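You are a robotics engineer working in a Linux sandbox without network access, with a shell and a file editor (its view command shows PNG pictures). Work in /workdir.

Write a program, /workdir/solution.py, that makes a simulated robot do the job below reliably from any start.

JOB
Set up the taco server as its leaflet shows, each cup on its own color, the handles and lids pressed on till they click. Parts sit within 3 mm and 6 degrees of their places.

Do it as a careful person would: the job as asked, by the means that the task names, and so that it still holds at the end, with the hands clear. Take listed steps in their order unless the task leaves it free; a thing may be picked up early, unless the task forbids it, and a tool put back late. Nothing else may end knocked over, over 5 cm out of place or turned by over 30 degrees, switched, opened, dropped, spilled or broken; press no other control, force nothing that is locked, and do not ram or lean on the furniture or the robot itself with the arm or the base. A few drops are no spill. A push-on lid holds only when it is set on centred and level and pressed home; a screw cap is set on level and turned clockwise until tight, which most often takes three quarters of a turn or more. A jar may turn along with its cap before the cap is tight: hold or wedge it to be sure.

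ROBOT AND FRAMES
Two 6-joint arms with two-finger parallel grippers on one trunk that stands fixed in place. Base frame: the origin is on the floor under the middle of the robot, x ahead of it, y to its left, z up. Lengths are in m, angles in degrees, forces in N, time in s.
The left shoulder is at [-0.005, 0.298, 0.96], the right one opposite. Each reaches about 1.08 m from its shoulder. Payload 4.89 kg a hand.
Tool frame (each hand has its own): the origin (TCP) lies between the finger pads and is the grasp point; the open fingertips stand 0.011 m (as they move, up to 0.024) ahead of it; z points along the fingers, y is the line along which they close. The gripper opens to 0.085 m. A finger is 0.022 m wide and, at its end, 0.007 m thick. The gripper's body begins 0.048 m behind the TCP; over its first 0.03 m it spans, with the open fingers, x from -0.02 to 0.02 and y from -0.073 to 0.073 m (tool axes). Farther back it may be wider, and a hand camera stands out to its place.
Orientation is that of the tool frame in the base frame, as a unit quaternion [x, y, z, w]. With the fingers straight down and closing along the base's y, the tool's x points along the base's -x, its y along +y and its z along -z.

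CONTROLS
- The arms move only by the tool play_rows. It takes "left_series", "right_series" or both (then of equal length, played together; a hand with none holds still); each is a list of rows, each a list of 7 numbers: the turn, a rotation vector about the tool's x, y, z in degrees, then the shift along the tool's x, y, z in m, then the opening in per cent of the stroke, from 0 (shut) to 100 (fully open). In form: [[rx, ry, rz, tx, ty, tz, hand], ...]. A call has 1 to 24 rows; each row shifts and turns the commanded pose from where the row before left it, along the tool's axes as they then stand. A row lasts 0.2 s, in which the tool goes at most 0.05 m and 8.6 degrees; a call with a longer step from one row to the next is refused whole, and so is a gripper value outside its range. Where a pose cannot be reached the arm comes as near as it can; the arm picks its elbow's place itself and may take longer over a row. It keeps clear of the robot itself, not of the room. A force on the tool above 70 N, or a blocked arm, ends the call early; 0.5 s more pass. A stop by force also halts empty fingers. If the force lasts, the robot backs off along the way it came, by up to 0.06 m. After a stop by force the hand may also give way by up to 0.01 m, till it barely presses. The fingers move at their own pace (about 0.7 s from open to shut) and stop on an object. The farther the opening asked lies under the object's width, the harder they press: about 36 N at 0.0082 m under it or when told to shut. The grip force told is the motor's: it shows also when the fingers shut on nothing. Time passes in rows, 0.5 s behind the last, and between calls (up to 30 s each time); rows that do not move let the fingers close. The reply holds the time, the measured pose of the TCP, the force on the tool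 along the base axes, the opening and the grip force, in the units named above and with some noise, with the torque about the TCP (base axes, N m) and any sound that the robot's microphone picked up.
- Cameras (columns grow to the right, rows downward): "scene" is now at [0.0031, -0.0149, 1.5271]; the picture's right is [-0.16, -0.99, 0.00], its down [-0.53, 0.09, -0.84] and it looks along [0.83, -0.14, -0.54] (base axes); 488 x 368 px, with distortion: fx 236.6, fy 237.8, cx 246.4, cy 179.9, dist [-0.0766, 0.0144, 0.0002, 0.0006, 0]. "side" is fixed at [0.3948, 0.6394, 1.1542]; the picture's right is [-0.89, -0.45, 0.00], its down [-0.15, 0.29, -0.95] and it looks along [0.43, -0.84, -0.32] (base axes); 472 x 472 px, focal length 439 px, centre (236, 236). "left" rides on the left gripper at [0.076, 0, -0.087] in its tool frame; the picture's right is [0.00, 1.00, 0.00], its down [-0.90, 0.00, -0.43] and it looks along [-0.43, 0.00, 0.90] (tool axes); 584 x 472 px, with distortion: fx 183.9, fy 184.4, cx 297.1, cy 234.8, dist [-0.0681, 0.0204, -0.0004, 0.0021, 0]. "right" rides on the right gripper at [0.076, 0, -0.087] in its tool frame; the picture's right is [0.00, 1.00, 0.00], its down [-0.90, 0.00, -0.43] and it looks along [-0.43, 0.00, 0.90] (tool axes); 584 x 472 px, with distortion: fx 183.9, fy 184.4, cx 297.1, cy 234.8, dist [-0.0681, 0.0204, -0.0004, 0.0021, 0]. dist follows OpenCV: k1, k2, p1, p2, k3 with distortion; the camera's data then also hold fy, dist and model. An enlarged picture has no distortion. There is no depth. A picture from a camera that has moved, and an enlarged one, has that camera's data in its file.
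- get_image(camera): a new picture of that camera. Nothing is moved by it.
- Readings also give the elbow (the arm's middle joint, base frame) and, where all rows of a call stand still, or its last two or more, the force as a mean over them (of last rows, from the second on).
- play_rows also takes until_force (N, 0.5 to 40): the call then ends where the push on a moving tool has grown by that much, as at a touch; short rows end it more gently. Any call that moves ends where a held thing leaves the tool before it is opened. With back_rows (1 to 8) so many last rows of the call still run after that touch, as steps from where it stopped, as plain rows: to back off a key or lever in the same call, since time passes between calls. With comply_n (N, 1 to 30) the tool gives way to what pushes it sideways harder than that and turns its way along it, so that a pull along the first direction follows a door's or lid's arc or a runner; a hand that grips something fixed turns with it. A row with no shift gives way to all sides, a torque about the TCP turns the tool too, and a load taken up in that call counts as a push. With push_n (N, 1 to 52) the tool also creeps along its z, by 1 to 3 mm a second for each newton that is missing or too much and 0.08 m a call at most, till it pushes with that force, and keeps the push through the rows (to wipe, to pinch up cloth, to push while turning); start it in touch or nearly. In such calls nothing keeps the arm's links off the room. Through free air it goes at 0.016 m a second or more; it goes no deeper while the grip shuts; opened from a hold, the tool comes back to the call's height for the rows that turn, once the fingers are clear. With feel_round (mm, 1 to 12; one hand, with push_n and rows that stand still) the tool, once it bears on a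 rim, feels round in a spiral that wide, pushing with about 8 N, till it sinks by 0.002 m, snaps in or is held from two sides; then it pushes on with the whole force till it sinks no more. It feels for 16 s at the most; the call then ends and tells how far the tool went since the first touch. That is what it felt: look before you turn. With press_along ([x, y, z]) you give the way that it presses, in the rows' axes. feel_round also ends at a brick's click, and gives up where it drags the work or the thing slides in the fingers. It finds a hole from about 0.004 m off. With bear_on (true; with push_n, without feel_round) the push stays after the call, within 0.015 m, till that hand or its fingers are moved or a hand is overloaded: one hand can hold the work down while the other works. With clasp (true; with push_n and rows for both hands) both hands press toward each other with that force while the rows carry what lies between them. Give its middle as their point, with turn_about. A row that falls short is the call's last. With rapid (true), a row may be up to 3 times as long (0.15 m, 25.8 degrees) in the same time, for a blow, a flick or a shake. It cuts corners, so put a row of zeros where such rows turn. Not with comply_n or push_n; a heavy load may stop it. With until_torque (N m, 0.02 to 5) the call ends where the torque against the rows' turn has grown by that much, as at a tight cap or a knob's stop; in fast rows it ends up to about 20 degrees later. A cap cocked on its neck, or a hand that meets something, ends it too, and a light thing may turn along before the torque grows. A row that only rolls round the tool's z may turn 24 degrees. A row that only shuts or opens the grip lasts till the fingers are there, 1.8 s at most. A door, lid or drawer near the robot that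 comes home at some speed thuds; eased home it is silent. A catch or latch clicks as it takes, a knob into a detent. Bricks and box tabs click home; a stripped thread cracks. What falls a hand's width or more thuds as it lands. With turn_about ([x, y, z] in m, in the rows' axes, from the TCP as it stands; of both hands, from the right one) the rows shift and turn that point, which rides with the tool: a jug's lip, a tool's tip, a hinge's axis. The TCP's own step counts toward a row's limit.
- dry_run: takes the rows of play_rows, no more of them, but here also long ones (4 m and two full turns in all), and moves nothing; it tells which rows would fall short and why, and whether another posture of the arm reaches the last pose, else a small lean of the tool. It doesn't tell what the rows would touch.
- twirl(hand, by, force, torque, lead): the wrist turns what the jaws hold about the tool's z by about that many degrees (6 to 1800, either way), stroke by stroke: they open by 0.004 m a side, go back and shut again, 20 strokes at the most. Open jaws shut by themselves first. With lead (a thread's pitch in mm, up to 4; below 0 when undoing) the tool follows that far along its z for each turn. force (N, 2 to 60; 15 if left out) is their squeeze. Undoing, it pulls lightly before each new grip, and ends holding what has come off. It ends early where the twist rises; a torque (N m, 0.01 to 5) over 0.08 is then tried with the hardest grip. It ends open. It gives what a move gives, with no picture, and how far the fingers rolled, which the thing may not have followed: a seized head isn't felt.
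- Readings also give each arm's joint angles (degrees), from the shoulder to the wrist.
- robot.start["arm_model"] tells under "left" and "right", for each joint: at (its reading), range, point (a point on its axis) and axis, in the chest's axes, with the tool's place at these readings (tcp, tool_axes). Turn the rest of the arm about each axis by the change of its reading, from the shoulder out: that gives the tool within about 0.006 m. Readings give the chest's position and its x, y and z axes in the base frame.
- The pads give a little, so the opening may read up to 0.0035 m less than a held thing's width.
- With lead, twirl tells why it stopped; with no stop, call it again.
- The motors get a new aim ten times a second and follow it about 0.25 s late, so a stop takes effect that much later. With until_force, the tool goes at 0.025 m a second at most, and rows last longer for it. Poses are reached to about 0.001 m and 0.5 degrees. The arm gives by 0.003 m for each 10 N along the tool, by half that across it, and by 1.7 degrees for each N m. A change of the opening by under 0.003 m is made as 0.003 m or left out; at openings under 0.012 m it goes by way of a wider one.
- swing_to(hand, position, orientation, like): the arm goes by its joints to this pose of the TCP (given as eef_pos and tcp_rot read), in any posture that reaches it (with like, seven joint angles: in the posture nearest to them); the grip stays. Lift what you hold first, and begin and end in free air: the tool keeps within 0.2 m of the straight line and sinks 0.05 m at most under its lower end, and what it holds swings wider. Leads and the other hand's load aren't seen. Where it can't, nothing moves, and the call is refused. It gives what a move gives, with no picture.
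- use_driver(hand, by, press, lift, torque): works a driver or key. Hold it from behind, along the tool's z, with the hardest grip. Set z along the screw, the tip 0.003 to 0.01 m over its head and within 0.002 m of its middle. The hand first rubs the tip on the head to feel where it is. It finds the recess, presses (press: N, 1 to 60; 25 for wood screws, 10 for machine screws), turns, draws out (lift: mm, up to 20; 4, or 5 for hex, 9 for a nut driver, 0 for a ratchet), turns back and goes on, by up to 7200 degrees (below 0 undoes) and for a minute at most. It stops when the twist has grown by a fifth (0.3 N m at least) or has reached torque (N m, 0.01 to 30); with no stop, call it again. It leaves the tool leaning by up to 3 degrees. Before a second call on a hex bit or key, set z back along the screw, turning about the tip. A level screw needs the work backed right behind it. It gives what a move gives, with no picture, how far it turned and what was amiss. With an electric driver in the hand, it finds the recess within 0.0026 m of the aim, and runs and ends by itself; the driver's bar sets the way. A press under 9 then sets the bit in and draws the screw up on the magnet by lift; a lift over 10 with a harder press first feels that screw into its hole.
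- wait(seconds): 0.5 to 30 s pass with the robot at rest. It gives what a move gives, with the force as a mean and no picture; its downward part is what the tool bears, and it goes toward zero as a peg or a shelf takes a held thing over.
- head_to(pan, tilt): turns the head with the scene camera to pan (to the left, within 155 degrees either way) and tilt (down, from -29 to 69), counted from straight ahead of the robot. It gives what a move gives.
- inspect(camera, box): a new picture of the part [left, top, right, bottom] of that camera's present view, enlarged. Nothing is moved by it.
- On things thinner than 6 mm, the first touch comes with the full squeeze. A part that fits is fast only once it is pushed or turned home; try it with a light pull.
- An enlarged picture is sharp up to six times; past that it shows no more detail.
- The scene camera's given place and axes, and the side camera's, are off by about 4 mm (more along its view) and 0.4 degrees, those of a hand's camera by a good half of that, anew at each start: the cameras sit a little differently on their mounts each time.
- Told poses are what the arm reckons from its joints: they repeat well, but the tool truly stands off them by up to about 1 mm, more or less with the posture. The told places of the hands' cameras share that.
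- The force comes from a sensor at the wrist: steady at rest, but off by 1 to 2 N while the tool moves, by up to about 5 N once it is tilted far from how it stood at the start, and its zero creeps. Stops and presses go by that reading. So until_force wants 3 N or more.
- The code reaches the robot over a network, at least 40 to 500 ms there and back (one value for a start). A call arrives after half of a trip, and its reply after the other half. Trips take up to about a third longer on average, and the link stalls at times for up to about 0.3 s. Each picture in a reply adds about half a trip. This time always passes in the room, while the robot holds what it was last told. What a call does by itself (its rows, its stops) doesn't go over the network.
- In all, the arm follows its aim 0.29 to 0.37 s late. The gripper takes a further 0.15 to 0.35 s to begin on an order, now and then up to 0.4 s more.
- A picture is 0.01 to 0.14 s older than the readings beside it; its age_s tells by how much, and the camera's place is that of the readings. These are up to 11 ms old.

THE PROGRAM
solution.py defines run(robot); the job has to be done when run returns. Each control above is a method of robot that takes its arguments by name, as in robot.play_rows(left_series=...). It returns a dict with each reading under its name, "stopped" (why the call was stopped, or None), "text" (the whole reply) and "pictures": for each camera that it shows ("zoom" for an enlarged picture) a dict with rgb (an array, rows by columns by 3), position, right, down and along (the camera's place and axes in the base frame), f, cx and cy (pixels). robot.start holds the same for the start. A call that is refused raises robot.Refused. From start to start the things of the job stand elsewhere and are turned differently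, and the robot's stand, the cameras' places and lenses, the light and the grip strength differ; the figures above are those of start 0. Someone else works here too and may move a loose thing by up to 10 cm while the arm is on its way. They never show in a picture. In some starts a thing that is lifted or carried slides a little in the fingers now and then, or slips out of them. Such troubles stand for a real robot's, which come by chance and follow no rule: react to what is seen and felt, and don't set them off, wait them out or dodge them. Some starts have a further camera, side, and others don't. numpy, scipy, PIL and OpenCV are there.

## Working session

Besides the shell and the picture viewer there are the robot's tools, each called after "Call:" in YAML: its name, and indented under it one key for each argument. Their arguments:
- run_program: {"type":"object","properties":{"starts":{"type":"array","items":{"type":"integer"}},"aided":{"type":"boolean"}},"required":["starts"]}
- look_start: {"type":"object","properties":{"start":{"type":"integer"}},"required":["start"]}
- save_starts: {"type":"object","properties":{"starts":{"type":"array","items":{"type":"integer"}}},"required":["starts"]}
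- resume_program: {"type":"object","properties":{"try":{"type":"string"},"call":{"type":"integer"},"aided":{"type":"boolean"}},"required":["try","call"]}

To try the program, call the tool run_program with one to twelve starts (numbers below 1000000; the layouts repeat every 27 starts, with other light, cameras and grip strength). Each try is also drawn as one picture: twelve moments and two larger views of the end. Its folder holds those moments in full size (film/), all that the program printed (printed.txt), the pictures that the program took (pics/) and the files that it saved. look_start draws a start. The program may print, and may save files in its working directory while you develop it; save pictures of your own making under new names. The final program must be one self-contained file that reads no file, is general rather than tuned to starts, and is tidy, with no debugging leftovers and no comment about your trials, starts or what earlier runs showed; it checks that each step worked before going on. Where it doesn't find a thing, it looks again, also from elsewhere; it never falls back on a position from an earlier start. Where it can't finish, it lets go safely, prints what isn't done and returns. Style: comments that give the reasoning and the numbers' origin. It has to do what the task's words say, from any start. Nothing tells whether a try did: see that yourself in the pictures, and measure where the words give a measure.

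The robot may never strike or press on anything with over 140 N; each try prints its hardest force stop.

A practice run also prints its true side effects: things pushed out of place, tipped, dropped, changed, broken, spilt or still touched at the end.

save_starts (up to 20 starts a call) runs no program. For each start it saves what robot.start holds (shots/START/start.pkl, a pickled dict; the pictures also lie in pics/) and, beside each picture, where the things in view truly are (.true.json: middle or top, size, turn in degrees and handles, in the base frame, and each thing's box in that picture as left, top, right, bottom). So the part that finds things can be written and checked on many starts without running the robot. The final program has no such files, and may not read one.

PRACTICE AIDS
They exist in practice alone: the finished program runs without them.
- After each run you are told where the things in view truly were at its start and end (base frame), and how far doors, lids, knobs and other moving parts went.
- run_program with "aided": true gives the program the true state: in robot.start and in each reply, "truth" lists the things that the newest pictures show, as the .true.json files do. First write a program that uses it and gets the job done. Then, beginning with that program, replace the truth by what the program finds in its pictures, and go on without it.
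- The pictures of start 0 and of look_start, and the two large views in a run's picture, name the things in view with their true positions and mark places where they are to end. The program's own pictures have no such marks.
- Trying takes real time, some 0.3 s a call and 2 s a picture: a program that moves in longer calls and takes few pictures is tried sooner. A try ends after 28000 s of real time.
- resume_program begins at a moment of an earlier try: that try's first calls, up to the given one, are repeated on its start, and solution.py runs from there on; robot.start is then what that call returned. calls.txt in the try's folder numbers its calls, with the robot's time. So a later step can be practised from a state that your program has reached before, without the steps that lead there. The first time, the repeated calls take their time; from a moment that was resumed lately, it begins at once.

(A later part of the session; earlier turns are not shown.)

```bash
cd /workdir && cat src/g_survey.py src/h_grips.py
```

```text
# --------------------------------------------------------------------------
# Looking over the table
# --------------------------------------------------------------------------

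# Large parts come first: each one that is found hides false matches of the smaller ones.
KIT = {BOARD: 1, DIVIDER: 4, SHELL: 3, SPOON: 3, **dict.fromkeys(CUPS.values(), 1),
       ROD: 1, HANDLE: 2, LID: 3}
# From here neither arm hides the table from the head's camera.
PARKED = {'right': (0.32, -0.5, 1.0), 'left': (0.45, 0.5, 1.05)}


class Survey:
    """Keeps the room's model up to date."""

    def __init__(self, room):
        self.room, self.rig = room, room.rig
        self.stale = True  # is a new look over the table due?
        self.mirages = []  # (shape, place) of sightings that a close look did not bear out
        self.missed = set()  # the shapes of which a part went missing: it may have tumbled

    def park(self, arm):
        if norm(place_of(arm.pose) - PARKED[arm.side]) > 0.02:
            self.room.travel(arm, shift(PARKED[arm.side]) @ DOWN)

    def begin(self):
        """Find the table, the leaflets and the base, and true up the cameras on the base."""
        room, head = self.room, self.rig.head
        for arm in self.rig.arms[::-1]:
            arm.move(shift(PARKED[arm.side]) @ DOWN, ROW_SHIFT)
        for y in (-0.3, 0.0, -0.6, 0.3):
            self.rig.face(np.array([0.8, y, room.height]))
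            wide = head.view(lattice((0.5, 1.4), (y - 0.8, y + 0.8), [room.height]))
            room.find_edges(wide)
            guesses = candidates(BASE, BASE.rests, [wide], room.cells[room.top], (), 6 * MM)
            if any(self.seek_base(place_of(guess)) for guess in distinct(guesses, BASE, 2)):
                break
        else:
            raise Setback('the base is not in sight')
        self.note_leaflets(wide)
        self.measure_base(self.rig.arms[0])
        self.true_up(head)
        wide.pose = wide.pose @ head.error
        room.find_edges(wide)
        self.note_leaflets(wide)
        self.measure_front(self.rig.arms[0])

    def measure_front(self, arm):
        """Measure the table's front edge from above: the head takes its face for more table."""
        room = self.room
        edge, views = room.front @ shift(carry(inv(room.front), -0.1 * Y) * Y + 0.01 * X), []
        for end in EDGE.bounds:
            room.travel(arm, room.lookout(arm, carry(edge, end / 2 + 0.08 * X), 0.3))
            views.append(arm.camera.view(carry(edge, [0 * end, end])))
        edge = home_in(EDGE, edge[None], views, (0.01, 0, 0, 0, 0, 0.5))
        fit = Fit(EDGE, edge, views, (0.01, 1e-5, 1e-5, 1e-3, 1e-3, 1))
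        if fit.score > 0.5:
            room.put_front(place_of(fit.pose), swing(fit.pose, X))

    def note_leaflets(self, view):
        room = self.room
        fits = find(LEAFLET, [view], room.cells[room.top], 2)[:2]
        room.parts = [room.base] + [Part(LEAFLET, fit.pose) for fit in fits]

    def seek_base(self, near):
        """Look for the base with the head's camera, round a place."""
        room = self.room
        view = self.rig.head.view(near + lattice((-0.2, 0.2), (-0.27, 0.27), [0]))
        places = room.cells[room.top & (norm(room.cells - near) < 0.15)]
        fits = find(room.landmark, [view], places, 1, hints=[room.base.pose] if room.base else ())
        if not fits or fits[0].score < 0.3:
            return False
        x, y, _ = place_of(fits[0].pose)
        level = shift((x, y, room.height)) @ turn(Z, heading(swing(fits[0].pose, X))) @ BASE.rests[0]
        room.base = room.base or Part(BASE, level)
        room.put_base(level)
        return True

    def measure_base(self, arm):
        """Measure how the hand's camera sits, and with it the base and the table's height."""
        room, views = self.room, []
        for spin, lean in ((0, (0, -25)), (0, (0, 0)), (150, (15, 0)), (-150, (-15, 0))):
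            toward = swing(turn(np.r_[lean, 0]), -Z)
            room.travel(arm, room.lookout(arm, room.base.middle, 0.25, toward, (spin,)))
            views.append(arm.camera.view(room.base.surround(0.015)))
        pose = home_in(BASE, room.base.pose[None], views, (0.01, 0.01, 0.01, 0, 0, 1))
        arm.camera.error, pose = mount_error(views, pose)
        arm.camera.trued = True
        room.put_base(pose)
        room.height = pose[2, 3] - BASE_THICK * MM

    def true_up(self, camera):
        """Measure how a camera sits, from one view of the base, whose pose is known."""
        room = self.room
        if camera.arm:
            room.travel(camera.arm, room.lookout(camera.arm, room.base.middle, 0.3))
        view = camera.view(room.base.surround(0.02))
        told = view.pose
        camera.trued = self.align(view, (4 * MM, 4 * MM, 8 * MM, 0.4, 0.4, 0.4))
        camera.error = inv(told) @ view.pose

    def align(self, view, slack):
        """Correct the pose of a view so that it shows the base where it is."""
        shape, base = self.room.landmark, self.room.base.pose
        screens = self.room.screens(but=self.room.base)
        seen = home_in(shape, base[None], [view], (*[2 * slack[0]] * 3, 0, 0, slack[5]))
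        fit = Fit(shape, seen, [view], slack, view.pose, screens=screens, expected=base)
        if fit.score > 0.4:
            view.pose = base @ inv(fit.pose) @ view.pose
        return fit.score > 0.4

    def views_on_base(self, arm, points):
        """Views of some points from a hand and from the head, with the base measured anew."""
        room = self.room
        near, far = arm.camera.view(points), self.rig.head.view(points)
        fit = best_fit(room.landmark, room.base.pose, [near], (4 * MM, 4 * MM, 0, 0, 0, 1),
                       (1 * MM, 1 * MM, 0.5 * MM, 0.05, 0.05, 0.2), room.screens(but=room.base),
                       shift(points.mean(0)))
        if fit.score < 0.4:
            raise Lost('the base is not where it was')
        room.put_base(fit.pose)
        return [near, far] if self.align(far, (1 * MM, 1 * MM, 1e-5, 1e-3, 1e-3, 0.05)) else [near]

    def take_stock(self, stagger=0.0):
        """Find all loose parts, in views from the head and from above. They lie round the base."""
        room, arm = self.room, self.rig.arms[0]
        for each in self.rig.arms:
            self.park(each)
        if len(room.parts) > 3:
            self.seek_base(room.base.middle)
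        cells = room.cells[room.top]
        front, right = cells.min(0)[:2]
        bounds = np.linspace(right, room.base.middle[1] + 0.55 + abs(stagger), 5)
        tiles = [lattice(front + np.array(xs), ys, (room.height, room.height + 0.06))
                 for i, ys in enumerate(zip(bounds - 0.02, bounds[1:] + 0.02))
                 for xs in ((0, 0.32), (0.27, 0.59))[::(-1) ** i]]
        views = [self.rig.head.view(tile) for tile in tiles]
        for tile in tiles:
            middle = tile.mean(0)
            room.travel(arm, room.lookout(arm, middle + (stagger, stagger, 0), 0.3))
            views.append(arm.camera.view(middle + lattice((-0.16, 0.16), (-0.18, 0.18), [0])))
        self.sort_out(views)
        self.stale = False

    def sort_out(self, views):
        room, hints = self.room, {}
        room.parts = [part for part in room.parts
                      if part.seated or part.astray or part.shape in (BASE, LEAFLET)]
        fresh = room.parts
        on_base = room.distance_from([room.base]) < 6 * MM
        places = room.cells + Z * BASE_THICK * MM * on_base[..., None]
        for shape, count in KIT.items():
            for view in views:
                view.block([(part.pose, part.shape.solids) for part in fresh])
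            count -= sum(part.shape is shape for part in room.parts)
            possible = room.top & (~on_base | (shape in self.missed))
            fits = count and find(shape, views, places[possible], count, room.screens(),
                                  hints.get(shape, ()), shape in self.missed)
            fresh = [Part(shape, fit.pose) for fit in sorted(fits or (), key=self.doubt)[:count]]
            room.parts = room.parts + fresh
            if shape is BOARD and fresh:
                hints = {shape: fresh[0].pose @ poses for shape, poses in ON_THE_BOARD.items()}
        room.find_clutter(views)

    def views_round(self, points, distance, sides):
        """Views of some points from the head, and from the right hand on so many sides."""
        room, arm, views = self.room, self.rig.arms[0], []
        self.park(self.rig.other(arm))
        for toward in unit(circle(-Z, 0.5, sides)[1:]):
            room.travel(arm, room.lookout(arm, points.mean(0), distance, toward))
            views.append(arm.camera.view(points))
        views.append(self.rig.head.view(points))
        for view in views:
            view.block(room.screens())
        return views

    def trace(self, part):
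        """Find out how a part lies that has fallen, looking ever farther round where it fell."""
        room, shape, last, near = self.room, part.shape, part.pose, part.middle * (1, 1, 0)
        room.parts.remove(part)
        self.missed.add(shape)
        screens = room.screens()
        # It may have dropped into a hole of the base or of the board, but it is none of its fellows.
        fellow = [shape.bounds + [[-4 * MM], [4 * MM]]]
        solids = [(other.pose, fellow if other.shape is shape else other.shape.solids)
                  for other in room.parts if other.shape not in (BASE, BOARD)]
        for scatter in (0.03, 0.05, 0.08):
            wide = 0.05 + 3 * scatter
            views = self.views_round(near + lattice((-wide, wide), (-wide, wide), [room.height + 0.02]),
                                     0.25, 5)
            fits = find_anyhow(shape, views, last, room.height, scatter, screens, solids)
            if fits:
                part.pose = min(fits, key=self.doubt).pose
                fit = self.close_look(part)
                if fit.score > 0.3:
                    part.pose = fit.pose
                    room.parts.append(part)
                    return
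                self.mirages.append((shape, part.middle))
        raise Lost(f'the fallen {shape.name} is not in sight')

    def close_look(self, part):
        """Fit a fallen part in views from three sides. If it may as well be lying flat, it is."""
        room, shape = self.room, part.shape
        views = self.views_round(part.surround(0.01), 0.22, 3)
        free = free_fit(shape, part.pose, views, room.screens())
        floor = room.height + BASE_THICK * MM * room.is_on_base(part.middle)
        flat = free_fit(shape, shape.toppled(free.pose, floor), views, room.screens(),
                        (3 * MM, 3 * MM, 0.1 * MM, 0.1, 0.1, 5))
        return flat if flat.score > 0.9 * free.score else free

    def miss(self, part):
        """Note that a part is not as it was seen. If that happens again, it may be leaning there."""
        part.astray |= part.shape in self.missed
        self.missed.add(part.shape)
        self.mirages.append((part.shape, part.middle))

    def doubt(self, fit):
        middle = carry(fit.pose, fit.shape.middle)
        failures = sum(shape is fit.shape and norm(place - middle) < 0.015 for shape, place in self.mirages)
        return -fit.score * 0.5 ** failures


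# --------------------------------------------------------------------------
# Ways to hold the parts, and the choice among them
# --------------------------------------------------------------------------

# The tool's pose in the part's frame, the part's width there, and how much it is to be avoided.
Grip = namedtuple('Grip', 'pose width cost')
# One arm takes a part with one grip and brings it to the goal, a pose of the part.
# With a grip of no width, it pushes the part there with its shut fingertips.
Transfer = namedtuple('Transfer', 'arm grip goal cost')
STAND_OFF = 0.05  # the hand comes and goes along its fingers, from this far off
LIFT = 0.025      # enough to draw any part out of its holder
HOVER = 0.012     # the gap under a held part while it is measured over its place
TILTS = span(45, 7.5)


def pinches(point, across, inward, width, bite, tilts=TILTS, cost=0):
    """Grips that close along across on a point, and reach past it by bite along inward (mm).

    The hand may tilt about the line of closing; the point then lies toward the pads' corner.
    """
    for tilt, spin in itertools.product(tilts, (1, -1)):
        along = swing(turn(across, tilt), inward)
        to_corner = -np.sign(tilt) * np.cross(across, along)
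        aside = min(abs(tilt) / 45, 1) * max(PAD_HALF_WIDTH - 0.7 * bite * MM, 0)
        behind = (bite * MM - (PAD_HALF_WIDTH - aside) * (to_corner @ inward)) / (along @ inward)
        tcp = np.multiply(point, MM) - aside * to_corner + (behind - tip_ahead(width * MM)) * along
        yield Grip(frame(tcp, spin * np.cross(across, along), spin * across, along),
                   width * MM, cost + abs(tilt) ** 2 / 50)


def between_pads(body, tip, inset=0.0):
    """Those of some points that lie between pads which reach to tip, all in the tool's axes."""
    return body[(np.abs(body[:, 0] - tip[0]) < PAD_HALF_WIDTH - inset) & (body[:, 2] < tip[2] - inset)]


def grip_on(body, tip):
    """The middle and the width of what such pads pinch, and how far from opposite they bear on it.

    Gives nothing if they would only meet a slope.
    """
    points, core = between_pads(body, tip), between_pads(body, tip, 2.5 * MM)
    if len(core) < 4 or np.ptp(core[:, 1]) < max(np.ptp(points[:, 1]) - 1.2 * MM, 3 * MM):
        return None
    low, high = points[:, 1].min(), points[:, 1].max()
    one, other = points[points[:, 1] < low + 0.7 * MM], points[points[:, 1] > high - 0.7 * MM]
    askew = np.maximum(one.min(0) - other.max(0), other.min(0) - one.max(0)).clip(0)[::2]
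    return (low + high) / 2, high - low, norm(askew) / (high - low)


def divider_grips():
    for y, bite in lattice((0, -45, 45), (18, 13, 8)):
        yield from pinches((0, y, 42), X, -Z, 6, bite, cost=abs(y) + 6 * (18 - bite))


def rod_grips():
    """The rod is held close to its knob. On the board only the pads' corners fit in there."""
    for roll in (0, 7.5):
        _, across, up = turn(X, roll)[:3, :3].T
        yield from pinches((-15.5, 0, 0), across, -up, 6, 3.8, (0, -36, -45))


def handle_grips():
    bar, both_legs = (0, 0, HANDLE_BAR), 2 * HANDLE_LEG + 9.8
    for roll in TILTS:
        across, _, up = turn(Y, roll)[:3, :3].T
        yield from pinches(bar, across, -up, 9.8, 9, TILTS[::2], roll ** 2 / 50)
    yield from pinches((0, 0, 22), Y, -Z, both_legs, 14, cost=15)
    # A lying handle is taken aslant by its legs, so that a quarter turn stands it up.
    # A steeper grip only serves to lay it down where there is more room.
    for flip in HANDLE.alike:
        down = -(HANDLE.rests[-1] @ flip)[2, :3]
        tilts = np.r_[TILTS, np.sign(down[0]) * np.array([51, 57])]
        yield from pinches((0, 0, 17), Y, down, both_legs, 5, tilts)
        for y in (0, -12, 12):
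< truncated lines 297-299 >
...LEG, 17), Y, down, 9.8, 5, tilts, 50)
            yield from pinches((0, side * 27.5, 29.5), unit(np.cross(down, (0, side, -1))), down,
                               13, 4.5, (-50, -40, -30, 30, 40, 50), 80)  # across the bend


def cup_grips():
    """The cup is widest in its top 10 mm. Taken from below, it can be turned onto its side."""
    yield from pinches((0, 0, CUP_HEIGHT), Y, -Z, 54, 16, span(55, 11))
    yield from pinches((0, 0, CUP_HEIGHT - 10), Y, Z, 54, 6, (-55, -45, 45, 55))


def lid_grips():
    yield from pinches((0, 0, LID_KNOB_TOP), Y, -Z, 17.5, 11, span(55, 11))
    yield from pinches((0, 0, 2), Y, Z, 60, 8, (-62, -55, -45, 45, 55, 62))  # by the rim, to turn it over


def spoon_grips():
    yield from pinches((0, 0, 93), Y, -Z, 4.4, 24)
    for across, bite in itertools.product(swing(turn(Z, np.arange(0, 360, 15)), X), (4, 2.5)):
        yield from pinches((0, 0, 53), across, np.cross(across, Z), 8, bite, (40, 50, 58), 120 / bite)


def shell_grips():
    top = (0, 0, SHELL_HEIGHT)
    for roll in (0, 8, -8):  # less than its walls lean out by, so the pads still meet the rims
        across, _, up = turn(Y, roll)[:3, :3].T
        yield from pinches(top, across, -up, 34.3 * up[2], 11, span(60, 7.5), 10 * abs(roll))
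    # Between two other shells there is room for the pads, but not for their carriers.
    yield from pinches(top, X, -Z, 34.3, 6.5, cost=25)
    # To reach far out, the hand leans over so much that one fingertip meets a wall.
    for roll in (22, -22):
        across, _, up = turn(Y, roll)[:3, :3].T
        for grip in pinches(top, across, -up, 35, 12, span(30, 15), 150):
            y = between_pads(carry(inv(grip.pose), SHELL.body), tip_ahead(grip.width) * Z)[:, 1]
            yield Grip(grip.pose @ shift((y.min() + y.max()) / 2 * Y), np.ptp(y), grip.cost)


def round_grips(shape, grips):
    """The grips from all round a round part."""
    grips = list(grips)
    return [grip._replace(pose=spin @ grip.pose) for spin in shape.alike for grip in grips]


GRIPS = {
    DIVIDER: list(divider_grips()),
    ROD: round_grips(ROD, rod_grips()),
    HANDLE: list(handle_grips()),
    LID: round_grips(LID, lid_grips()),
    SPOON: list(spoon_grips()),
    SHELL: list(shell_grips()),
    **{cup: round_grips(cup, cup_grips()) for cup in CUPS.values()},
}


def makeshift_grips(part):
    """Grips from above on a part that lies anyhow. They do for moving it to a handier place."""
    body = carry(part.pose, part.shape.body) - part.middle
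    axes = part.pose[:3, :3].T
    ways = np.vstack([axes, axes * (1, 1, 0), np.cross(axes, Z)])
    ways = unit(ways[(norm(ways) > 0.3) & (np.abs(ways[:, 2]) < 0.7)])
    ways = ways[~np.triu(np.abs(ways @ ways.T) > 0.998, 1).any(0)]  # each of them once
    for across, tilt in itertools.product(ways, span(40, 20)):
        along = swing(turn(across, tilt), unit(across[2] * across - Z))
        axes = frame(part.middle, np.cross(across, along), across, along)
        local = body @ axes[:3, :3]
        for x in span(part.shape.radius, 8 * MM):
            under = local[np.abs(local[:, 0] - x) < PAD_HALF_WIDTH]
            for bite in np.r_[4:9, 10:32:2] * MM if len(under) else ():
                depth = under[:, 2].min() + bite
                y, width, askew = grip_on(under, (x, 0, depth)) or (0, STROKE, 1)
                if width > STROKE - 4 * MM or askew > 0.6 or (part.shape.brittle and width < 12 * MM):
                    continue  # rubber holds up to 30 degrees askew; a thin thing gets the full squeeze
                tool = shift((x, y, depth - tip_ahead(width)))
                if gap_to(np.c_[local, 0 * local[:, 0]], tool, hand_boxes(width + 3 * MM), MM) > 0:
                    cost = 100 + 150 * askew + abs(x) / MM + tilt ** 2 / 50 + 0.2 / bite
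                    for spin in (0, 180):
                        yield Grip(inv(part.pose) @ axes @ tool @ turn(Z, spin), width, cost)


def fingertip_poses():
    """Tool poses in which the lowest edge of the shut fingertips lies at the origin."""
    corners = lattice((-PAD_HALF_WIDTH, PAD_HALF_WIDTH), (-6.5 * MM, 6.5 * MM), [tip_ahead(0)])
    for tilt, axis, yaw in itertools.product((0, 20, -20, 40, -40), (X, Y), range(0, 360, 30)):
        tool = turn(Z, yaw) @ DOWN @ turn(axis, tilt)
        tips = swing(tool, corners)
        yield moved_to(tool, -tips[tips[:, 2] < tips[:, 2].min() + MM].mean(0))


class Planner:
    """Chooses the arm and the grip that bring a part to its seat, or a step nearer to that."""

    # The gap left on either side of the part as the fingers pass it, and what a tight one costs.
    GAPS = ((6 * MM, 0), (4 * MM, 8), (2.5 * MM, 20), (1.5 * MM, 45))

    def __init__(self, room, part, seat=None):
        self.room, self.part, self.seat = room, part, seat
        self.cloud = room.obstacles(but=part)
        room.map_roof()

    def opening(self, tool, width):
        """The widest opening with which the hand comes and goes there, and its cost."""
        cloud = self.cloud[norm(self.cloud[:, :3] - place_of(tool)) < 0.25]

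        def clear(back, opening):
            gap = 0.7 * MM + 0.05 * back
            return self.room.clearance(tool @ shift(-back * Z), opening, cloud, gap) >= gap

        for gap, cost in self.GAPS if clear(0, width) else ():
            opening = np.clip(width + 2 * gap, 12 * MM, STROKE)  # the jaws overshoot smaller ones
            if all(clear(back, opening) for back in np.linspace(0, STAND_OFF, 4)):
                return opening, cost
        return None, np.inf

    def strain(self, arm, tools, outward):
        """The arm's strain on its way to the tool poses and off along outward."""
        stops = np.array([tools, tools @ shift(-STAND_OFF * Z), shift(outward) @ tools])
        return np.where(self.room.allows(arm, stops), arm.posture(stops)[2], np.inf).max(0)

    def screening(self, arm, tools, point):
        """By how many millimetres, up to 20, the arm comes too near the head's sight of a point."""
        centres, radii = arm.spheres(tools)
        beside = norm(np.cross(centres - point, unit(place_of(self.room.rig.head.mount) - point)))
        return np.clip(20 - (beside - radii).min(-1) / MM, 0, 20)

    def price(self, grip):
        """A grip that has failed is tried less gladly, and so is any that closes the same way."""
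        alike = [other for other in self.seat.failed_grips if abs(other.width - grip.width) < 2 * MM
                 and abs(other.pose[:3, 1] @ grip.pose[:3, 1]) > 0.95]
        return grip.cost + 15 * sum(1 + np.allclose(grip.pose, other.pose, atol=5e-3) for other in alike)

    def transfer(self, grips, start, goal, outward=LIFT * Z, spins=()):
        """The best transfer from one pose to another, which is entered against outward."""
        alike = self.part.shape.alike
        goals = goal @ np.array([*alike, *spins])
        poses = np.array([grip.pose for grip in grips])
        takes, leaves = start @ poses, goals @ poses[:, None]
        prices = [self.price(grip) for grip in grips]
        over_goal = carry(goal, self.part.shape.middle) + outward
        # The right arm has all of the base in easy reach, and its camera is trued up already.
        costs = np.array([
            (self.strain(arm, takes, LIFT * Z) + prices)[:, None]
            + self.strain(arm, leaves, outward) + 40 * (arm.side == 'left')
            + 0.5 * self.screening(arm, shift(outward) @ leaves, over_goal)
            + 0.02 * (np.abs(arm.posture(takes)[1])[:, None] + np.abs(arm.posture(leaves)[1]))
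            for arm in self.room.rig.arms])
        costs += 40 * (2 + takes[:, None, 2, 2] + leaves[..., 2, 2])  # upright is best
        costs[..., len(alike):] += 100  # it takes another grip to turn the part right
        best, tightness = Transfer(None, None, None, np.inf), {}
        for a, g, k in zip(*np.unravel_index(np.argsort(costs, axis=None)[:1500], costs.shape)):
            if costs[a, g, k] >= best.cost:
                break
            if g not in tightness:
                tightness[g] = self.opening(takes[g], grips[g].width)[1]
            cost = costs[a, g, k] + tightness[g]
            if cost < best.cost:
                cost += self.opening(leaves[g, k], grips[g].width)[1]
            if cost < best.cost:
                best = Transfer(self.room.rig.arms[a], grips[g], goals[k], cost)
        return best if best.arm else None

    def direct(self, start=None):
        """The best transfer into the seat."""
        part, seat, base = self.part, self.seat, self.room.base.pose
        return self.transfer(GRIPS[part.shape], part.pose if start is None else start,
                             base @ shift(seat.short * seat.outward) @ seat.pose,
                             swing(base, seat.outward) * (seat.depth - seat.short + HOVER), part.shape.spins)

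    def roomiest(self, spots, turns, free, needed):
        """For each turn of the part and each stretch of the table, the spot with most free cells round it."""
        room, shape = self.room, self.part.shape
        others = [part for part in room.parts if part is not self.part]
        space = np.minimum(ndimage.distance_transform_edt(free) * CELL, room.distance_from(others))
        space[norm(room.cells - room.rig.arms[0].root) > 0.95] = 0
        stretches = np.floor(spots[:, 1, 3] / 0.1)
        for turned in turns:
            x, y, _ = carry(turned, shape.middle)
            poses = spots @ shift((-x, -y, 0)) @ shape.grounded(turned, 0)
            margins = space[room.cell_of(carry(poses, shape.wire[::3, :3]))].min(1)
            for stretch in np.unique(stretches[margins > needed]):
                yield poses[np.argmax(margins * (stretches == stretch))]

    def on_bare_table(self, rest):
        """Poses on bare table in which the part is turned as in a rest, but for its heading."""
        room = self.room
        own = room.bare & (room.cells[..., 1] < room.base.middle[1] + 0.35)  # this kit's end of the table
        spots = shift(room.cells[::5, ::5][own[::5, ::5]])
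        return self.roomiest(spots, turn(Z, np.arange(0, 360, 45)) @ rest, room.bare, 0.025)

    def over_the_edge(self, rest):
        """Poses in which the part juts out over the table's front, so that a finger gets under it."""
        room = self.room
        spots = room.front @ shift(lattice([8 * MM], span(0.8, 0.02), [0]))
        return self.roomiest(spots, turn(Z, np.arange(0, 360, 90)) @ rest, room.bare | ~room.top, 0.01)

    def staged(self):
        """A transfer to a place on the table from which the part gets into its seat."""
        part, shape = self.part, self.part.shape
        grips = [grip for grip in (*GRIPS[shape], *makeshift_grips(part))
                 if self.opening(part.pose @ grip.pose, grip.width)[0]]
        into_the_open = None  # failing that, the next move is found more easily there
        # Set down just as it is turned now, the part will topple into the nearest of its rests.
        for places, turns in ((self.on_bare_table, shape.plain_rests), (self.on_bare_table, [part.pose]),
                              (self.over_the_edge, shape.plain_rests)) if grips else ():
            firsts = [self.transfer(grips, part.pose, pose) for each in turns for pose in places(each)]
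            best, least = None, np.inf
            for first in sorted(filter(None, firsts), key=lambda transfer: transfer.cost):
                into_the_open = into_the_open or first
                second = first.cost < least and self.direct(shape.toppled(first.goal, self.room.height))
                if second and first.cost + second.cost < least:
                    best, least = first, first.cost + second.cost
            if best:
                return best
        return into_the_open

    def is_doubtful(self, grip):
        """A fallen part is not measured well enough for a tight grip, or one has failed on it before."""
        tightness = self.opening(self.part.pose @ grip.pose, grip.width)[1]
        return self.part.astray and grip.width and (tightness > 10 or len(self.seat.failed_grips) > 1)

    def ways_out(self):
        """Level shifts that bring the part into the open without running into much, the best first."""
        part, room = self.part, self.room
        body = carry(part.pose, part.shape.body)[::len(part.shape.body) // 400 + 1]
        others = np.vstack([room.clutter[:, :3], *[carry(other.pose, other.shape.body)
                                                   for other in room.parts if other is not part]])
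        others = KDTree(others[others[:, 2] > body[:, 2].min() + 2 * MM])
        lengthwise = heading(swing(part.pose, np.eye(3)[np.argmax(np.ptp(part.shape.bounds, axis=0))]))
        ways = []
        for way in swing(turn(Z, lengthwise + np.arange(0, 360, 15)), X):
            shifts = np.arange(0, 0.07, 6 * MM)[:, None] * way
            gaps = others.query(body + shifts[:, None], distance_upper_bound=0.025)[0].clip(0, 0.025)
            rubbing = np.maximum.accumulate((gaps < 1.5 * MM).mean(1))
            gains = gaps.mean(1) - gaps[0].mean() - 0.2 * (rubbing - rubbing[0]) - 0.02 * norm(shifts)
            on_table = room.top[room.cell_of(body + 1.2 * shifts[:, None])].all(1)
            ways += [(gain, way) for gain, way in zip(gains * on_table, shifts) if gain > 2 * MM]
        return [way for _, way in sorted(ways, key=lambda entry: -entry[0])]

    def pushed(self):
        """A way to push a part that is hemmed in out into the open, from behind its middle."""
        part, room, arm = self.part, self.room, self.room.rig.arms[0]
        body = carry(part.pose, part.shape.body)
        body, foot = np.c_[body, 0 * body[:, 0]], np.r_[part.middle[:2], body[:, 2].min() + 2 * MM]
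        cloud, fingers = self.cloud[norm(self.cloud[:, :3] - foot) < 0.3], hand_boxes(0.0)
        stand_offs = shift(np.linspace(0, -STAND_OFF, 4)[:, None] * Z)

        def clear(poses):
            return (all(room.clearance(pose, 0.0, cloud, 1 * MM) >= 1 * MM for pose in poses)
                    and room.allows(arm, poses).all())

        @cache
        def starts(bearing):
            grips, axes = [], shift(foot) @ turn(Z, bearing)
            for tool, aside in itertools.product(fingertip_poses(), span(8 * MM, 8 * MM)):
                tool = axes @ shift(aside * Y) @ tool
                while gap_to(body, tool, fingers, 1 * MM) < 1 * MM:
                    tool = shift(swing(axes, -3 * MM * X)) @ tool
                if clear(tool @ stand_offs):
                    grips.append(Grip(inv(part.pose) @ tool, 0.0, 40 * (1 + tool[2, 2]) + abs(aside) / MM))
            return sorted(grips, key=self.price)

        for way in self.ways_out():
            for grip in starts(round(heading(way))):
                sweep = shift(np.linspace(way, 0.15 * way, 6)) @ part.pose @ grip.pose
                if clear(sweep) and clear(sweep[0] @ stand_offs):
                    return Transfer(arm, grip, shift(way) @ part.pose, grip.cost)
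        return None
```

```bash
cd /workdir && cat dev_inject.py dev_job.py dev_log.py lg.sh res.sh build.py; tail -5 solution.py
```

```text
ODDS={'':.7}; Job.PATIENCE=5; STEPS=2; CAP=650
def inject(job,robot):
    rng=np.random.default_rng(int(job.rig.head.lens['f']*1000)); ins,trav=Handling.insert,Room.travel; armed=[]
    job.steps=job.steps[:STEPS]
    def insert(hand,seat,goal):
        if seat.setbacks==0 and rng.random()<ODDS.get(seat.shape.name,ODDS.get('',.4)): armed.append(1)
        return ins(hand,seat,goal)
    def travel(room,arm,goal):
        if not (armed and arm.held): return trav(room,arm,goal)
        armed.clear(); path=room.route(arm,goal)
        ok=[i for i,p in enumerate(path) if norm((place_of(p)-place_of(arm.aim))[:2])>.02 and not np.allclose(p,path[i-1])] or [0]
        k=int(rng.choice(ok)); P=[arm.aim,*path[:k+2]]; rows=[]
        if k>18: arm.follow(path[:k-18],0); P=P[k-18:]; k=18
        for i,(a,b) in enumerate(zip(P,P[1:])):
            s=six_of(inv(a)@b); rows.append([*map(float,s[3:]),*map(float,s[:3]),float(100*(arm.opening if i<k else min(arm.width+.008,STROKE))/STROKE)])
        job.rig.note(robot.play_rows(**{arm.side+'_series':rows})); arm.aim=P[-1]; arm.opening=arm.width
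        arm.follow([],3); arm.opening=arm.width
        raise Setback('DROP '+arm.held.shape.name)
    Handling.insert,Room.travel=insert,travel
import traceback
RESUME=None
def run(robot):
    robot=Counted(robot); record(robot)
    import builtins,re
    def pr(*a,**k):
        if 'file' in k: builtins.print(*a,**k)
        else:
            s=re.sub(r'Trying again: |the \w+ arm did not get there: |; the commanded pose is now the measured one|stopped in row \d+ \(\w+ hand\): |\bthe ','',' '.join(map(str,a)))
            builtins.print(robot.n,s,end=' | '); dump(job,'job%d.pkl'%robot.n); builtins.print('!!',*a,file=robot.log)
    globals()['print']=pr
    inst=Job.install
    def install(job,seat,*a):
        print('==',seat.shape.name,robot.n,file=robot.log); return inst(job,seat,*a)
    Job.install=install
    ch=Job.choose
    def choose(job,seat,parts):
        dump(job,'job%d.pkl'%robot.n); t=time.time(); part,tr=ch(job,seat,parts); room=job.room; g=tr.goal
        where='push' if not tr.grip.width else 'seat' if room.is_on_base(place_of(g)) else 'edge' if carry(inv(room.front),carry(g,part.shape.middle))[0]<.01 else 'table'
        print('>> %s tilt %.0f at'%(part.shape.name,angle_between(part.pose[:3,2],Z)),part.middle,'%s(%s w%.0f t%.0f>%.0f c%.0f) %.0fs'%(where,tr.arm.side[0],tr.grip.width*1e3,angle_between((part.pose@tr.grip.pose)[:3,2],-Z),angle_between((g@tr.grip.pose)[:3,2],-Z),tr.cost,time.time()-t),file=robot.log)
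        return part,tr
    Job.choose=choose
    if RESUME:
        job=undump(RESUME[0],robot); robot.n=RESUME[1]; ts=Survey.take_stock; Survey.begin=lambda s:0
        def skip(s): Survey.take_stock=ts
        Survey.take_stock=skip; job.due=[]; job.rig.note(robot.start)
        for st in job.steps:
            for q in st: q.failed_grips=getattr(q,'failed_grips',[]); q.setbacks=min(q.setbacks,1)
    else: job=Job(robot)
    if 'inject' in globals(): inject(job,robot)
    try:
        for work in (job.assemble, job.withdraw):
            try: work()
            except Setback as setback: pr('Stopped:',setback)
        pr([seat.shape.name for step in job.steps for seat in step if not seat.done][:1] or 'ALL DONE')
    except Exception: pr(traceback.format_exc()[-700:])
    finally: keep()
# ---- development only: record views and fits, and save the state for resuming
import pickle, io, time, sys as _sys
SHAPES={s.name:s for s in [BASE,DIVIDER,ROD,HANDLE,LID,SPOON,SHELL,BOARD,LEAFLET,*CUPS.values()]}
CALLS=[]; CAP=1100
class KeyboardError(Exception): pass
class Counted:
    def __init__(s,robot,n=0): s._r=robot; s.n=n; s.start=robot.start; s.Refused=robot.Refused; s.log=globals()['LOG']=open('log.txt','w')
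    def __getattr__(s,name):
        def call(**k):
            CALLS.append(1)
            if len(CALLS)>CAP: raise KeyboardError('cap')
            s.n+=1; r=getattr(s._r,name)(**k)
            if name=='play_rows':
                side='right' if 'right_series' in k else 'left'; rows=k[side+'_series']
                print(s.n,side[0],len(rows),'%.1f'%rows[-1][6],{a:b for a,b in k.items() if 'series' not in a} or '',r[side+'_eef_pos'],'F',r[side+'_wrist_force'],'w',r[side+'_width'],r[side+'_gripper_force'],r.get('heard') or '',r.get('stopped') or '',r.get(side+'_mean force') if 'push_n' in k else '',file=s.log,flush=True)
            if 'truth' in r and r['truth']: s.truth=r['truth']
            return r
        return call
class _P(pickle.Pickler):
    def persistent_id(s,o):
        if isinstance(o,Shape): return ('shape',o.name)
        if isinstance(o,Counted): return ('robot',0)
        if isinstance(o,type) and globals().get(o.__name__) is o: return ('class',o.__name__)
def dump(obj,name):
    with open(name,'wb') as f: _P(f).dump(obj)
def undump(name,robot=None):
    u=pickle.Unpickler(open(name,'rb'))
    u.persistent_load=lambda p: SHAPES[p[1]] if p[0]=='shape' else robot if p[0]=='robot' else globals()[p[1]]
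    return u.load()
VIEWS=[]; FITS=[]; LOG=io.StringIO()
def record(robot):
    view0,fit0=Camera.view,Fit.__init__
    def view(s,points):
        v=view0(s,points); v.n=robot.n; v.cam=s.name; v.tool=s.carrier; v.rgb8=v.rgb.astype(np.uint8)
        with open('views%03d.pkl'%(robot.n//100),'ab') as f: pickle.dump(dict(n=v.n,cam=v.cam,tool=v.tool,png=cv2.imencode('.png',v.rgb8)[1],f=v.f,cx=v.centre[0]+.5,cy=v.centre[1]+.5,pose=v.pose,screens=v.screens,truth=getattr(robot,'truth',None)),f)
        return v
    def fit(s,shape,pose,views,slack,axes=None,reach=3*MM,screens=(),expected=None):
        fit0(s,shape,pose,views,slack,axes,reach,screens,expected)
        f=_sys._getframe(1)
        while f.f_code.co_name[0]=='<': f=f.f_back
        if f.f_code.co_name!='find':
            FITS.append(dict(n=robot.n,by=f.f_code.co_name+'<'+f.f_back.f_code.co_name,shape=shape.name,start=pose,pose=s.pose,score=s.score,views=[(v.n,v.pose) for v in views],slack=slack,axes=axes,reach=reach,screens=list(screens),expected=expected))
            print('   fit',shape.name,FITS[-1]['by'],'%.2f'%s.score,[len(h) for h in s.hits],(six_of(inv(pose if expected is None else expected)@s.pose)*[1e3,1e3,1e3,1,1,1]).round(1),file=robot.log,flush=True)
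    Camera.view,Fit.__init__=view,fit
    np.set_printoptions(precision=3,suppress=True,linewidth=200)
def keep():
    pickle.dump(dict(views=VIEWS,fits=FITS),open('rec.pkl','wb'))
# lg.sh RUN from to
awk -v a=$2 -v b=$3 '/^[0-9]/{n=$1} /^==/{n=$NF+1} n>=a && n<=b' runs/$1/log.txt | sed "s/{'until_force': \([0-9]*\)}/u\1/; s/best_fit<//; s/'press_along': \[[^]]*\],\?//; s/the force on the tool changed.*/force/; s/ (right hand)//; s/; the commanded pose is now the measured one//; s/  */ /g; s/0\.\([0-9]\)/.\1/g" | cut -c1-${4:-200}
# res.sh RUN N [inject]
sed "s#^RESUME=None#RESUME=('/workdir/runs/$1/job$2.pkl',$2)#" dev_job.py > dev_res.py; python3 build.py dev_log.py $3 dev_res.py
import glob,sys
s=''.join(open(f).read() for f in sorted(glob.glob('/workdir/src/[a-y]_*.py')))
open('/workdir/lib.py','w').write(s)
if sys.argv[1:]==['final']:
    s=s.rstrip()+'\n'+open('/workdir/src/z_run.py').read()
    open('/workdir/solution.py','w').write(''.join(l for l in s.splitlines(True) if not l.rstrip().endswith('# DEV')))
elif len(sys.argv)>1:
    open('/workdir/solution.py','w').write(s.rstrip()+'\n'+''.join('\n\n'+open(f).read() for f in sys.argv[1:]))
            try: work()
            except Setback as setback: pr('Stopped:',setback)
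        pr([seat.shape.name for step in job.steps for seat in step if not seat.done][:1] or 'ALL DONE')
    except Exception: pr(traceback.format_exc()[-700:])
    finally: keep()
```

Call:
run_program:
  starts: [30,33,35,40,41]
  aided: true

```text
start 30: the program ran to its end; ended at 681 s after 271 calls; force stops 0; side effects: none; picture: runs/032_start30/film.png
truly, at the start (base frame, m): taco server base middle [0.737, -0.317, 0.75], turned -94.0 degrees; rack divider middle [0.72, -0.006, 0.77], turned -90.0 degrees; rack divider middle [0.72, -0.042, 0.77], turned -90.0 degrees; rack divider middle [0.72, -0.078, 0.77], turned -90.0 degrees; rack divider middle [0.72, -0.114, 0.77], turned -90.0 degrees; taco shell middle [0.748, 0.064, 0.767], turned 89.0 degrees; taco shell middle [0.922, -0.033, 0.775], turned -97.0 degrees; taco shell middle [0.916, -0.086, 0.775], turned -97.0 degrees; tie rod middle [0.916, -0.332, 0.766], turned 174.0 degrees; guacamole cup middle [0.67, -0.714, 0.759], turned 102.0 degrees; dip spoon middle [0.95, -0.396, 0.79], turned -96.0 degrees; salsa cup middle [0.954, -0.533, 0.759], turned -174.0 degrees; dip spoon middle [0.946, -0.43, 0.79], turned -96.0 degrees; sour cream cup middle [0.792, -0.646, 0.759], turned -7.0 degrees; dip spoon middle [0.942, -0.465, 0.79], turned -96.0 degrees; carrying handle middle [0.968, -0.222, 0.771], turned -6.0 degrees
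truly, at the end (base frame, m): taco server base middle [0.735, -0.319, 0.75], turned -94.0 degrees; rack divider middle [0.734, -0.338, 0.776], turned -94.0 degrees; rack divider middle [0.737, -0.295, 0.776], turned -94.0 degrees; rack divider middle [0.74, -0.251, 0.776], turned -94.0 degrees; rack divider middle [0.743, -0.207, 0.776], turned -94.0 degrees; taco shell middle [0.748, 0.064, 0.767], turned 89.0 degrees; taco shell middle [0.922, -0.033, 0.775], turned -97.0 degrees; taco shell middle [0.916, -0.086, 0.775], turned -97.0 degrees; tie rod middle [0.807, -0.282, 0.785], turned -4.0 degrees; guacamole cup middle [0.67, -0.714, 0.759], turned 102.0 degrees; dip spoon middle [0.949, -0.396, 0.79], turned -96.0 degrees; salsa cup middle [0.954, -0.533, 0.759], turned -174.0 degrees; dip spoon middle [0.946, -0.43, 0.79], turned -96.0 degrees; sour cream cup middle [0.792, -0.646, 0.759], turned -7.0 degrees; dip spoon middle [0.942, -0.465, 0.79], turned -96.0 degrees; carrying handle middle [0.968, -0.222, 0.771], turned -6.0 degrees
55 DROP divider. | 153 DROP divider. | 271 ALL DONE |

start 33: the program ran to its end; ended at 554 s after 247 calls; force stops 0; side effects: none; picture: runs/032_start33/film.png
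truly, at the start (base frame, m): taco server base middle [0.741, -0.327, 0.75], turned -94.0 degrees; rack divider middle [0.667, -0.001, 0.77], turned -83.0 degrees; rack divider middle [0.671, -0.036, 0.77], turned -83.0 degrees; rack divider middle [0.675, -0.072, 0.77], turned -83.0 degrees; rack divider middle [0.68, -0.108, 0.77], turned -83.0 degrees; taco shell middle [0.839, 0.002, 0.775], turned -60.0 degrees; taco shell middle [0.931, 0.082, 0.767], turned -89.0 degrees; taco shell middle [0.893, -0.091, 0.775], turned -60.0 degrees; tie rod middle [0.888, -0.332, 0.766], turned -179.0 degrees; guacamole cup middle [0.645, -0.589, 0.759], turned -171.0 degrees; dip spoon middle [0.929, -0.392, 0.79], turned -89.0 degrees; salsa cup middle [0.986, -0.553, 0.759], turned -151.0 degrees; dip spoon middle [0.929, -0.427, 0.79], turned -89.0 degrees; sour cream cup middle [0.747, -0.558, 0.759], turned 82.0 degrees; dip spoon middle [0.93, -0.462, 0.79], turned -89.0 degrees; carrying handle middle [0.926, -0.217, 0.771], turned 1.0 degrees
truly, at the end (base frame, m): taco server base middle [0.741, -0.327, 0.75], turned -94.0 degrees; rack divider middle [0.739, -0.346, 0.776], turned -94.0 degrees; rack divider middle [0.742, -0.303, 0.776], turned -94.0 degrees; rack divider middle [0.745, -0.259, 0.776], turned -94.0 degrees; rack divider middle [0.749, -0.215, 0.776], turned -94.0 degrees; taco shell middle [0.839, 0.002, 0.775], turned -60.0 degrees; taco shell middle [0.931, 0.082, 0.767], turned -89.0 degrees; taco shell middle [0.893, -0.091, 0.775], turned -60.0 degrees; tie rod middle [0.813, -0.289, 0.785], turned 176.0 degrees; guacamole cup middle [0.645, -0.589, 0.759], turned -171.0 degrees; dip spoon middle [0.928, -0.392, 0.79], turned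 -89.0 degrees; salsa cup middle [0.986, -0.553, 0.759], turned -151.0 degrees; dip spoon middle [0.929, -0.427, 0.79], turned -89.0 degrees; sour cream cup middle [0.747, -0.558, 0.759], turned 82.0 degrees; dip spoon middle [0.929, -0.462, 0.79], turned -89.0 degrees; carrying handle middle [0.926, -0.217, 0.771], turned 1.0 degrees
89 DROP divider. | 126 DROP divider. | 164 DROP tie rod. | 247 ALL DONE |

start 35: the program ran to its end; ended at 1296 s after 493 calls; force stops 0; side effects: none; picture: runs/032_start35/film.png
truly, at the start (base frame, m): taco server base middle [0.728, -0.337, 0.75], turned -95.0 degrees; rack divider middle [0.685, 0.024, 0.77], turned -91.0 degrees; rack divider middle [0.684, -0.012, 0.77], turned -91.0 degrees; rack divider middle [0.683, -0.048, 0.77], turned -91.0 degrees; rack divider middle [0.683, -0.084, 0.77], turned -91.0 degrees; taco shell middle [0.908, 0.079, 0.767], turned -81.0 degrees; taco shell middle [0.879, -0.047, 0.775], turned -85.0 degrees; taco shell middle [0.884, -0.101, 0.775], turned -85.0 degrees; tie rod middle [0.911, -0.354, 0.766], turned 172.0 degrees; guacamole cup middle [0.824, -0.58, 0.759], turned 142.0 degrees; dip spoon middle [0.942, -0.419, 0.79], turned -99.0 degrees; salsa cup middle [0.982, -0.597, 0.759], turned 178.0 degrees; dip spoon middle [0.937, -0.454, 0.79], turned -99.0 degrees; sour cream cup middle [0.668, -0.674, 0.759], turned -163.0 degrees; dip spoon middle [0.932, -0.489, 0.79], turned -99.0 degrees; carrying handle middle [0.926, -0.159, 0.765], turned -91.0 degrees
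truly, at the end (base frame, m): taco server base middle [0.726, -0.337, 0.75], turned -95.0 degrees; rack divider middle [0.724, -0.357, 0.776], turned -95.0 degrees; rack divider middle [0.728, -0.314, 0.776], turned -95.0 degrees; rack divider middle [0.732, -0.269, 0.776], turned -95.0 degrees; rack divider middle [0.736, -0.226, 0.776], turned -95.0 degrees; taco shell middle [0.908, 0.079, 0.767], turned -81.0 degrees; taco shell middle [0.879, -0.047, 0.775], turned -85.0 degrees; taco shell middle [0.884, -0.101, 0.775], turned -85.0 degrees; tie rod middle [0.799, -0.302, 0.785], turned 175.0 degrees; guacamole cup middle [0.824, -0.58, 0.759], turned 142.0 degrees; dip spoon middle [0.942, -0.419, 0.79], turned -99.0 degrees; salsa cup middle [0.982, -0.597, 0.759], turned 178.0 degrees; dip spoon middle [0.937, -0.454, 0.79], turned -99.0 degrees; sour cream cup middle [0.668, -0.674, 0.759], turned -163.0 degrees; dip spoon middle [0.932, -0.489, 0.79], turned -99.0 degrees; carrying handle middle [0.926, -0.159, 0.765], turned -91.0 degrees
56 DROP divider. | 82 divider needs another grip. | 160 DROP divider. | 191 held thing left tool. | 272 DROP divider. | 303 jaws missed divider. | 404 DROP divider. | 442 DROP tie rod. | 493 ALL DONE |

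start 40: the program ran to its end; ended at 706 s after 323 calls; force stops 0; side effects: none; picture: runs/032_start40/film.png
truly, at the start (base frame, m): taco server base middle [0.716, -0.31, 0.75], turned 90.0 degrees; rack divider middle [0.732, 0.019, 0.77], turned -93.0 degrees; rack divider middle [0.73, -0.017, 0.77], turned -93.0 degrees; rack divider middle [0.728, -0.053, 0.77], turned -93.0 degrees; rack divider middle [0.726, -0.089, 0.77], turned -93.0 degrees; taco shell middle [0.884, 0.077, 0.767], turned 95.0 degrees; taco shell middle [0.892, -0.045, 0.775], turned -83.0 degrees; taco shell middle [0.898, -0.099, 0.775], turned -83.0 degrees; tie rod middle [0.908, -0.34, 0.766], turned -180.0 degrees; guacamole cup middle [0.655, -0.585, 0.759], turned 83.0 degrees; dip spoon middle [0.948, -0.4, 0.79], turned -90.0 degrees; salsa cup middle [0.948, -0.606, 0.759], turned -176.0 degrees; dip spoon middle [0.948, -0.435, 0.79], turned -90.0 degrees; sour cream cup middle [0.817, -0.532, 0.759], turned 172.0 degrees; dip spoon middle [0.948, -0.47, 0.79], turned -90.0 degrees; carrying handle middle [0.971, -0.194, 0.769], turned 28.0 degrees
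truly, at the end (base frame, m): taco server base middle [0.716, -0.31, 0.75], turned 90.0 degrees; rack divider middle [0.716, -0.422, 0.776], turned 90.0 degrees; rack divider middle [0.716, -0.378, 0.776], turned 90.0 degrees; rack divider middle [0.716, -0.334, 0.776], turned 90.0 degrees; rack divider middle [0.716, -0.291, 0.776], turned 90.0 degrees; taco shell middle [0.884, 0.077, 0.767], turned 95.0 degrees; taco shell middle [0.892, -0.045, 0.775], turned -83.0 degrees; taco shell middle [0.898, -0.099, 0.775], turned -83.0 degrees; tie rod middle [0.647, -0.353, 0.785], turned -180.0 degrees; guacamole cup middle [0.655, -0.585, 0.759], turned 83.0 degrees; dip spoon middle [0.947, -0.4, 0.79], turned -90.0 degrees; salsa cup middle [0.948, -0.606, 0.759], turned -176.0 degrees; dip spoon middle [0.947, -0.435, 0.79], turned -90.0 degrees; sour cream cup middle [0.817, -0.532, 0.759], turned 172.0 degrees; dip spoon middle [0.947, -0.47, 0.79], turned -90.0 degrees; carrying handle middle [0.971, -0.194, 0.769], turned 28.0 degrees
57 DROP divider. | 139 DROP divider. | 195 DROP divider. | 234 DROP divider. | 272 DROP tie rod. | 323 ALL DONE |

start 41: the program ran to its end; ended at 939 s after 386 calls; force stops 0; side effects: none; picture: runs/032_start41/film.png
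truly, at the start (base frame, m): taco server base middle [0.77, -0.323, 0.75], turned -88.0 degrees; rack divider middle [0.72, -0.006, 0.77], turned -90.0 degrees; rack divider middle [0.72, -0.042, 0.77], turned -90.0 degrees; rack divider middle [0.72, -0.078, 0.77], turned -90.0 degrees; rack divider middle [0.72, -0.114, 0.77], turned -90.0 degrees; taco shell middle [0.716, 0.063, 0.767], turned -89.0 degrees; taco shell middle [0.902, -0.063, 0.775], turned -86.0 degrees; taco shell middle [0.934, -0.114, 0.775], turned -83.0 degrees; tie rod middle [0.908, -0.34, 0.766], turned -180.0 degrees; guacamole cup middle [0.686, -0.543, 0.759], turned -140.0 degrees; dip spoon middle [0.948, -0.4, 0.79], turned -90.0 degrees; salsa cup middle [0.793, -0.73, 0.759], turned 127.0 degrees; dip spoon middle [0.948, -0.435, 0.79], turned -90.0 degrees; sour cream cup middle [0.666, -0.646, 0.759], turned 142.0 degrees; dip spoon middle [0.948, -0.47, 0.79], turned -90.0 degrees; carrying handle middle [0.993, -0.299, 0.765], turned 7.0 degrees
truly, at the end (base frame, m): taco server base middle [0.77, -0.323, 0.75], turned -88.0 degrees; rack divider middle [0.77, -0.343, 0.776], turned -88.0 degrees; rack divider middle [0.769, -0.299, 0.776], turned -88.0 degrees; rack divider middle [0.767, -0.255, 0.776], turned -88.0 degrees; rack divider middle [0.766, -0.211, 0.776], turned -88.0 degrees; taco shell middle [0.716, 0.063, 0.767], turned -89.0 degrees; taco shell middle [0.902, -0.063, 0.775], turned -86.0 degrees; taco shell middle [0.934, -0.114, 0.775], turned -83.0 degrees; tie rod middle [0.837, -0.278, 0.785], turned 2.0 degrees; guacamole cup middle [0.686, -0.543, 0.759], turned -140.0 degrees; dip spoon middle [0.948, -0.4, 0.79], turned -90.0 degrees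; salsa cup middle [0.793, -0.73, 0.759], turned 127.0 degrees; dip spoon middle [0.948, -0.435, 0.79], turned -90.0 degrees; sour cream cup middle [0.666, -0.646, 0.759], turned 142.0 degrees; dip spoon middle [0.948, -0.47, 0.79], turned -90.0 degrees; carrying handle middle [0.993, -0.299, 0.765], turned 7.0 degrees
55 DROP divider. | 112 DROP divider. | 172 jaws missed divider. | 250 DROP divider. | 287 DROP divider. | 386 ALL DONE |
```

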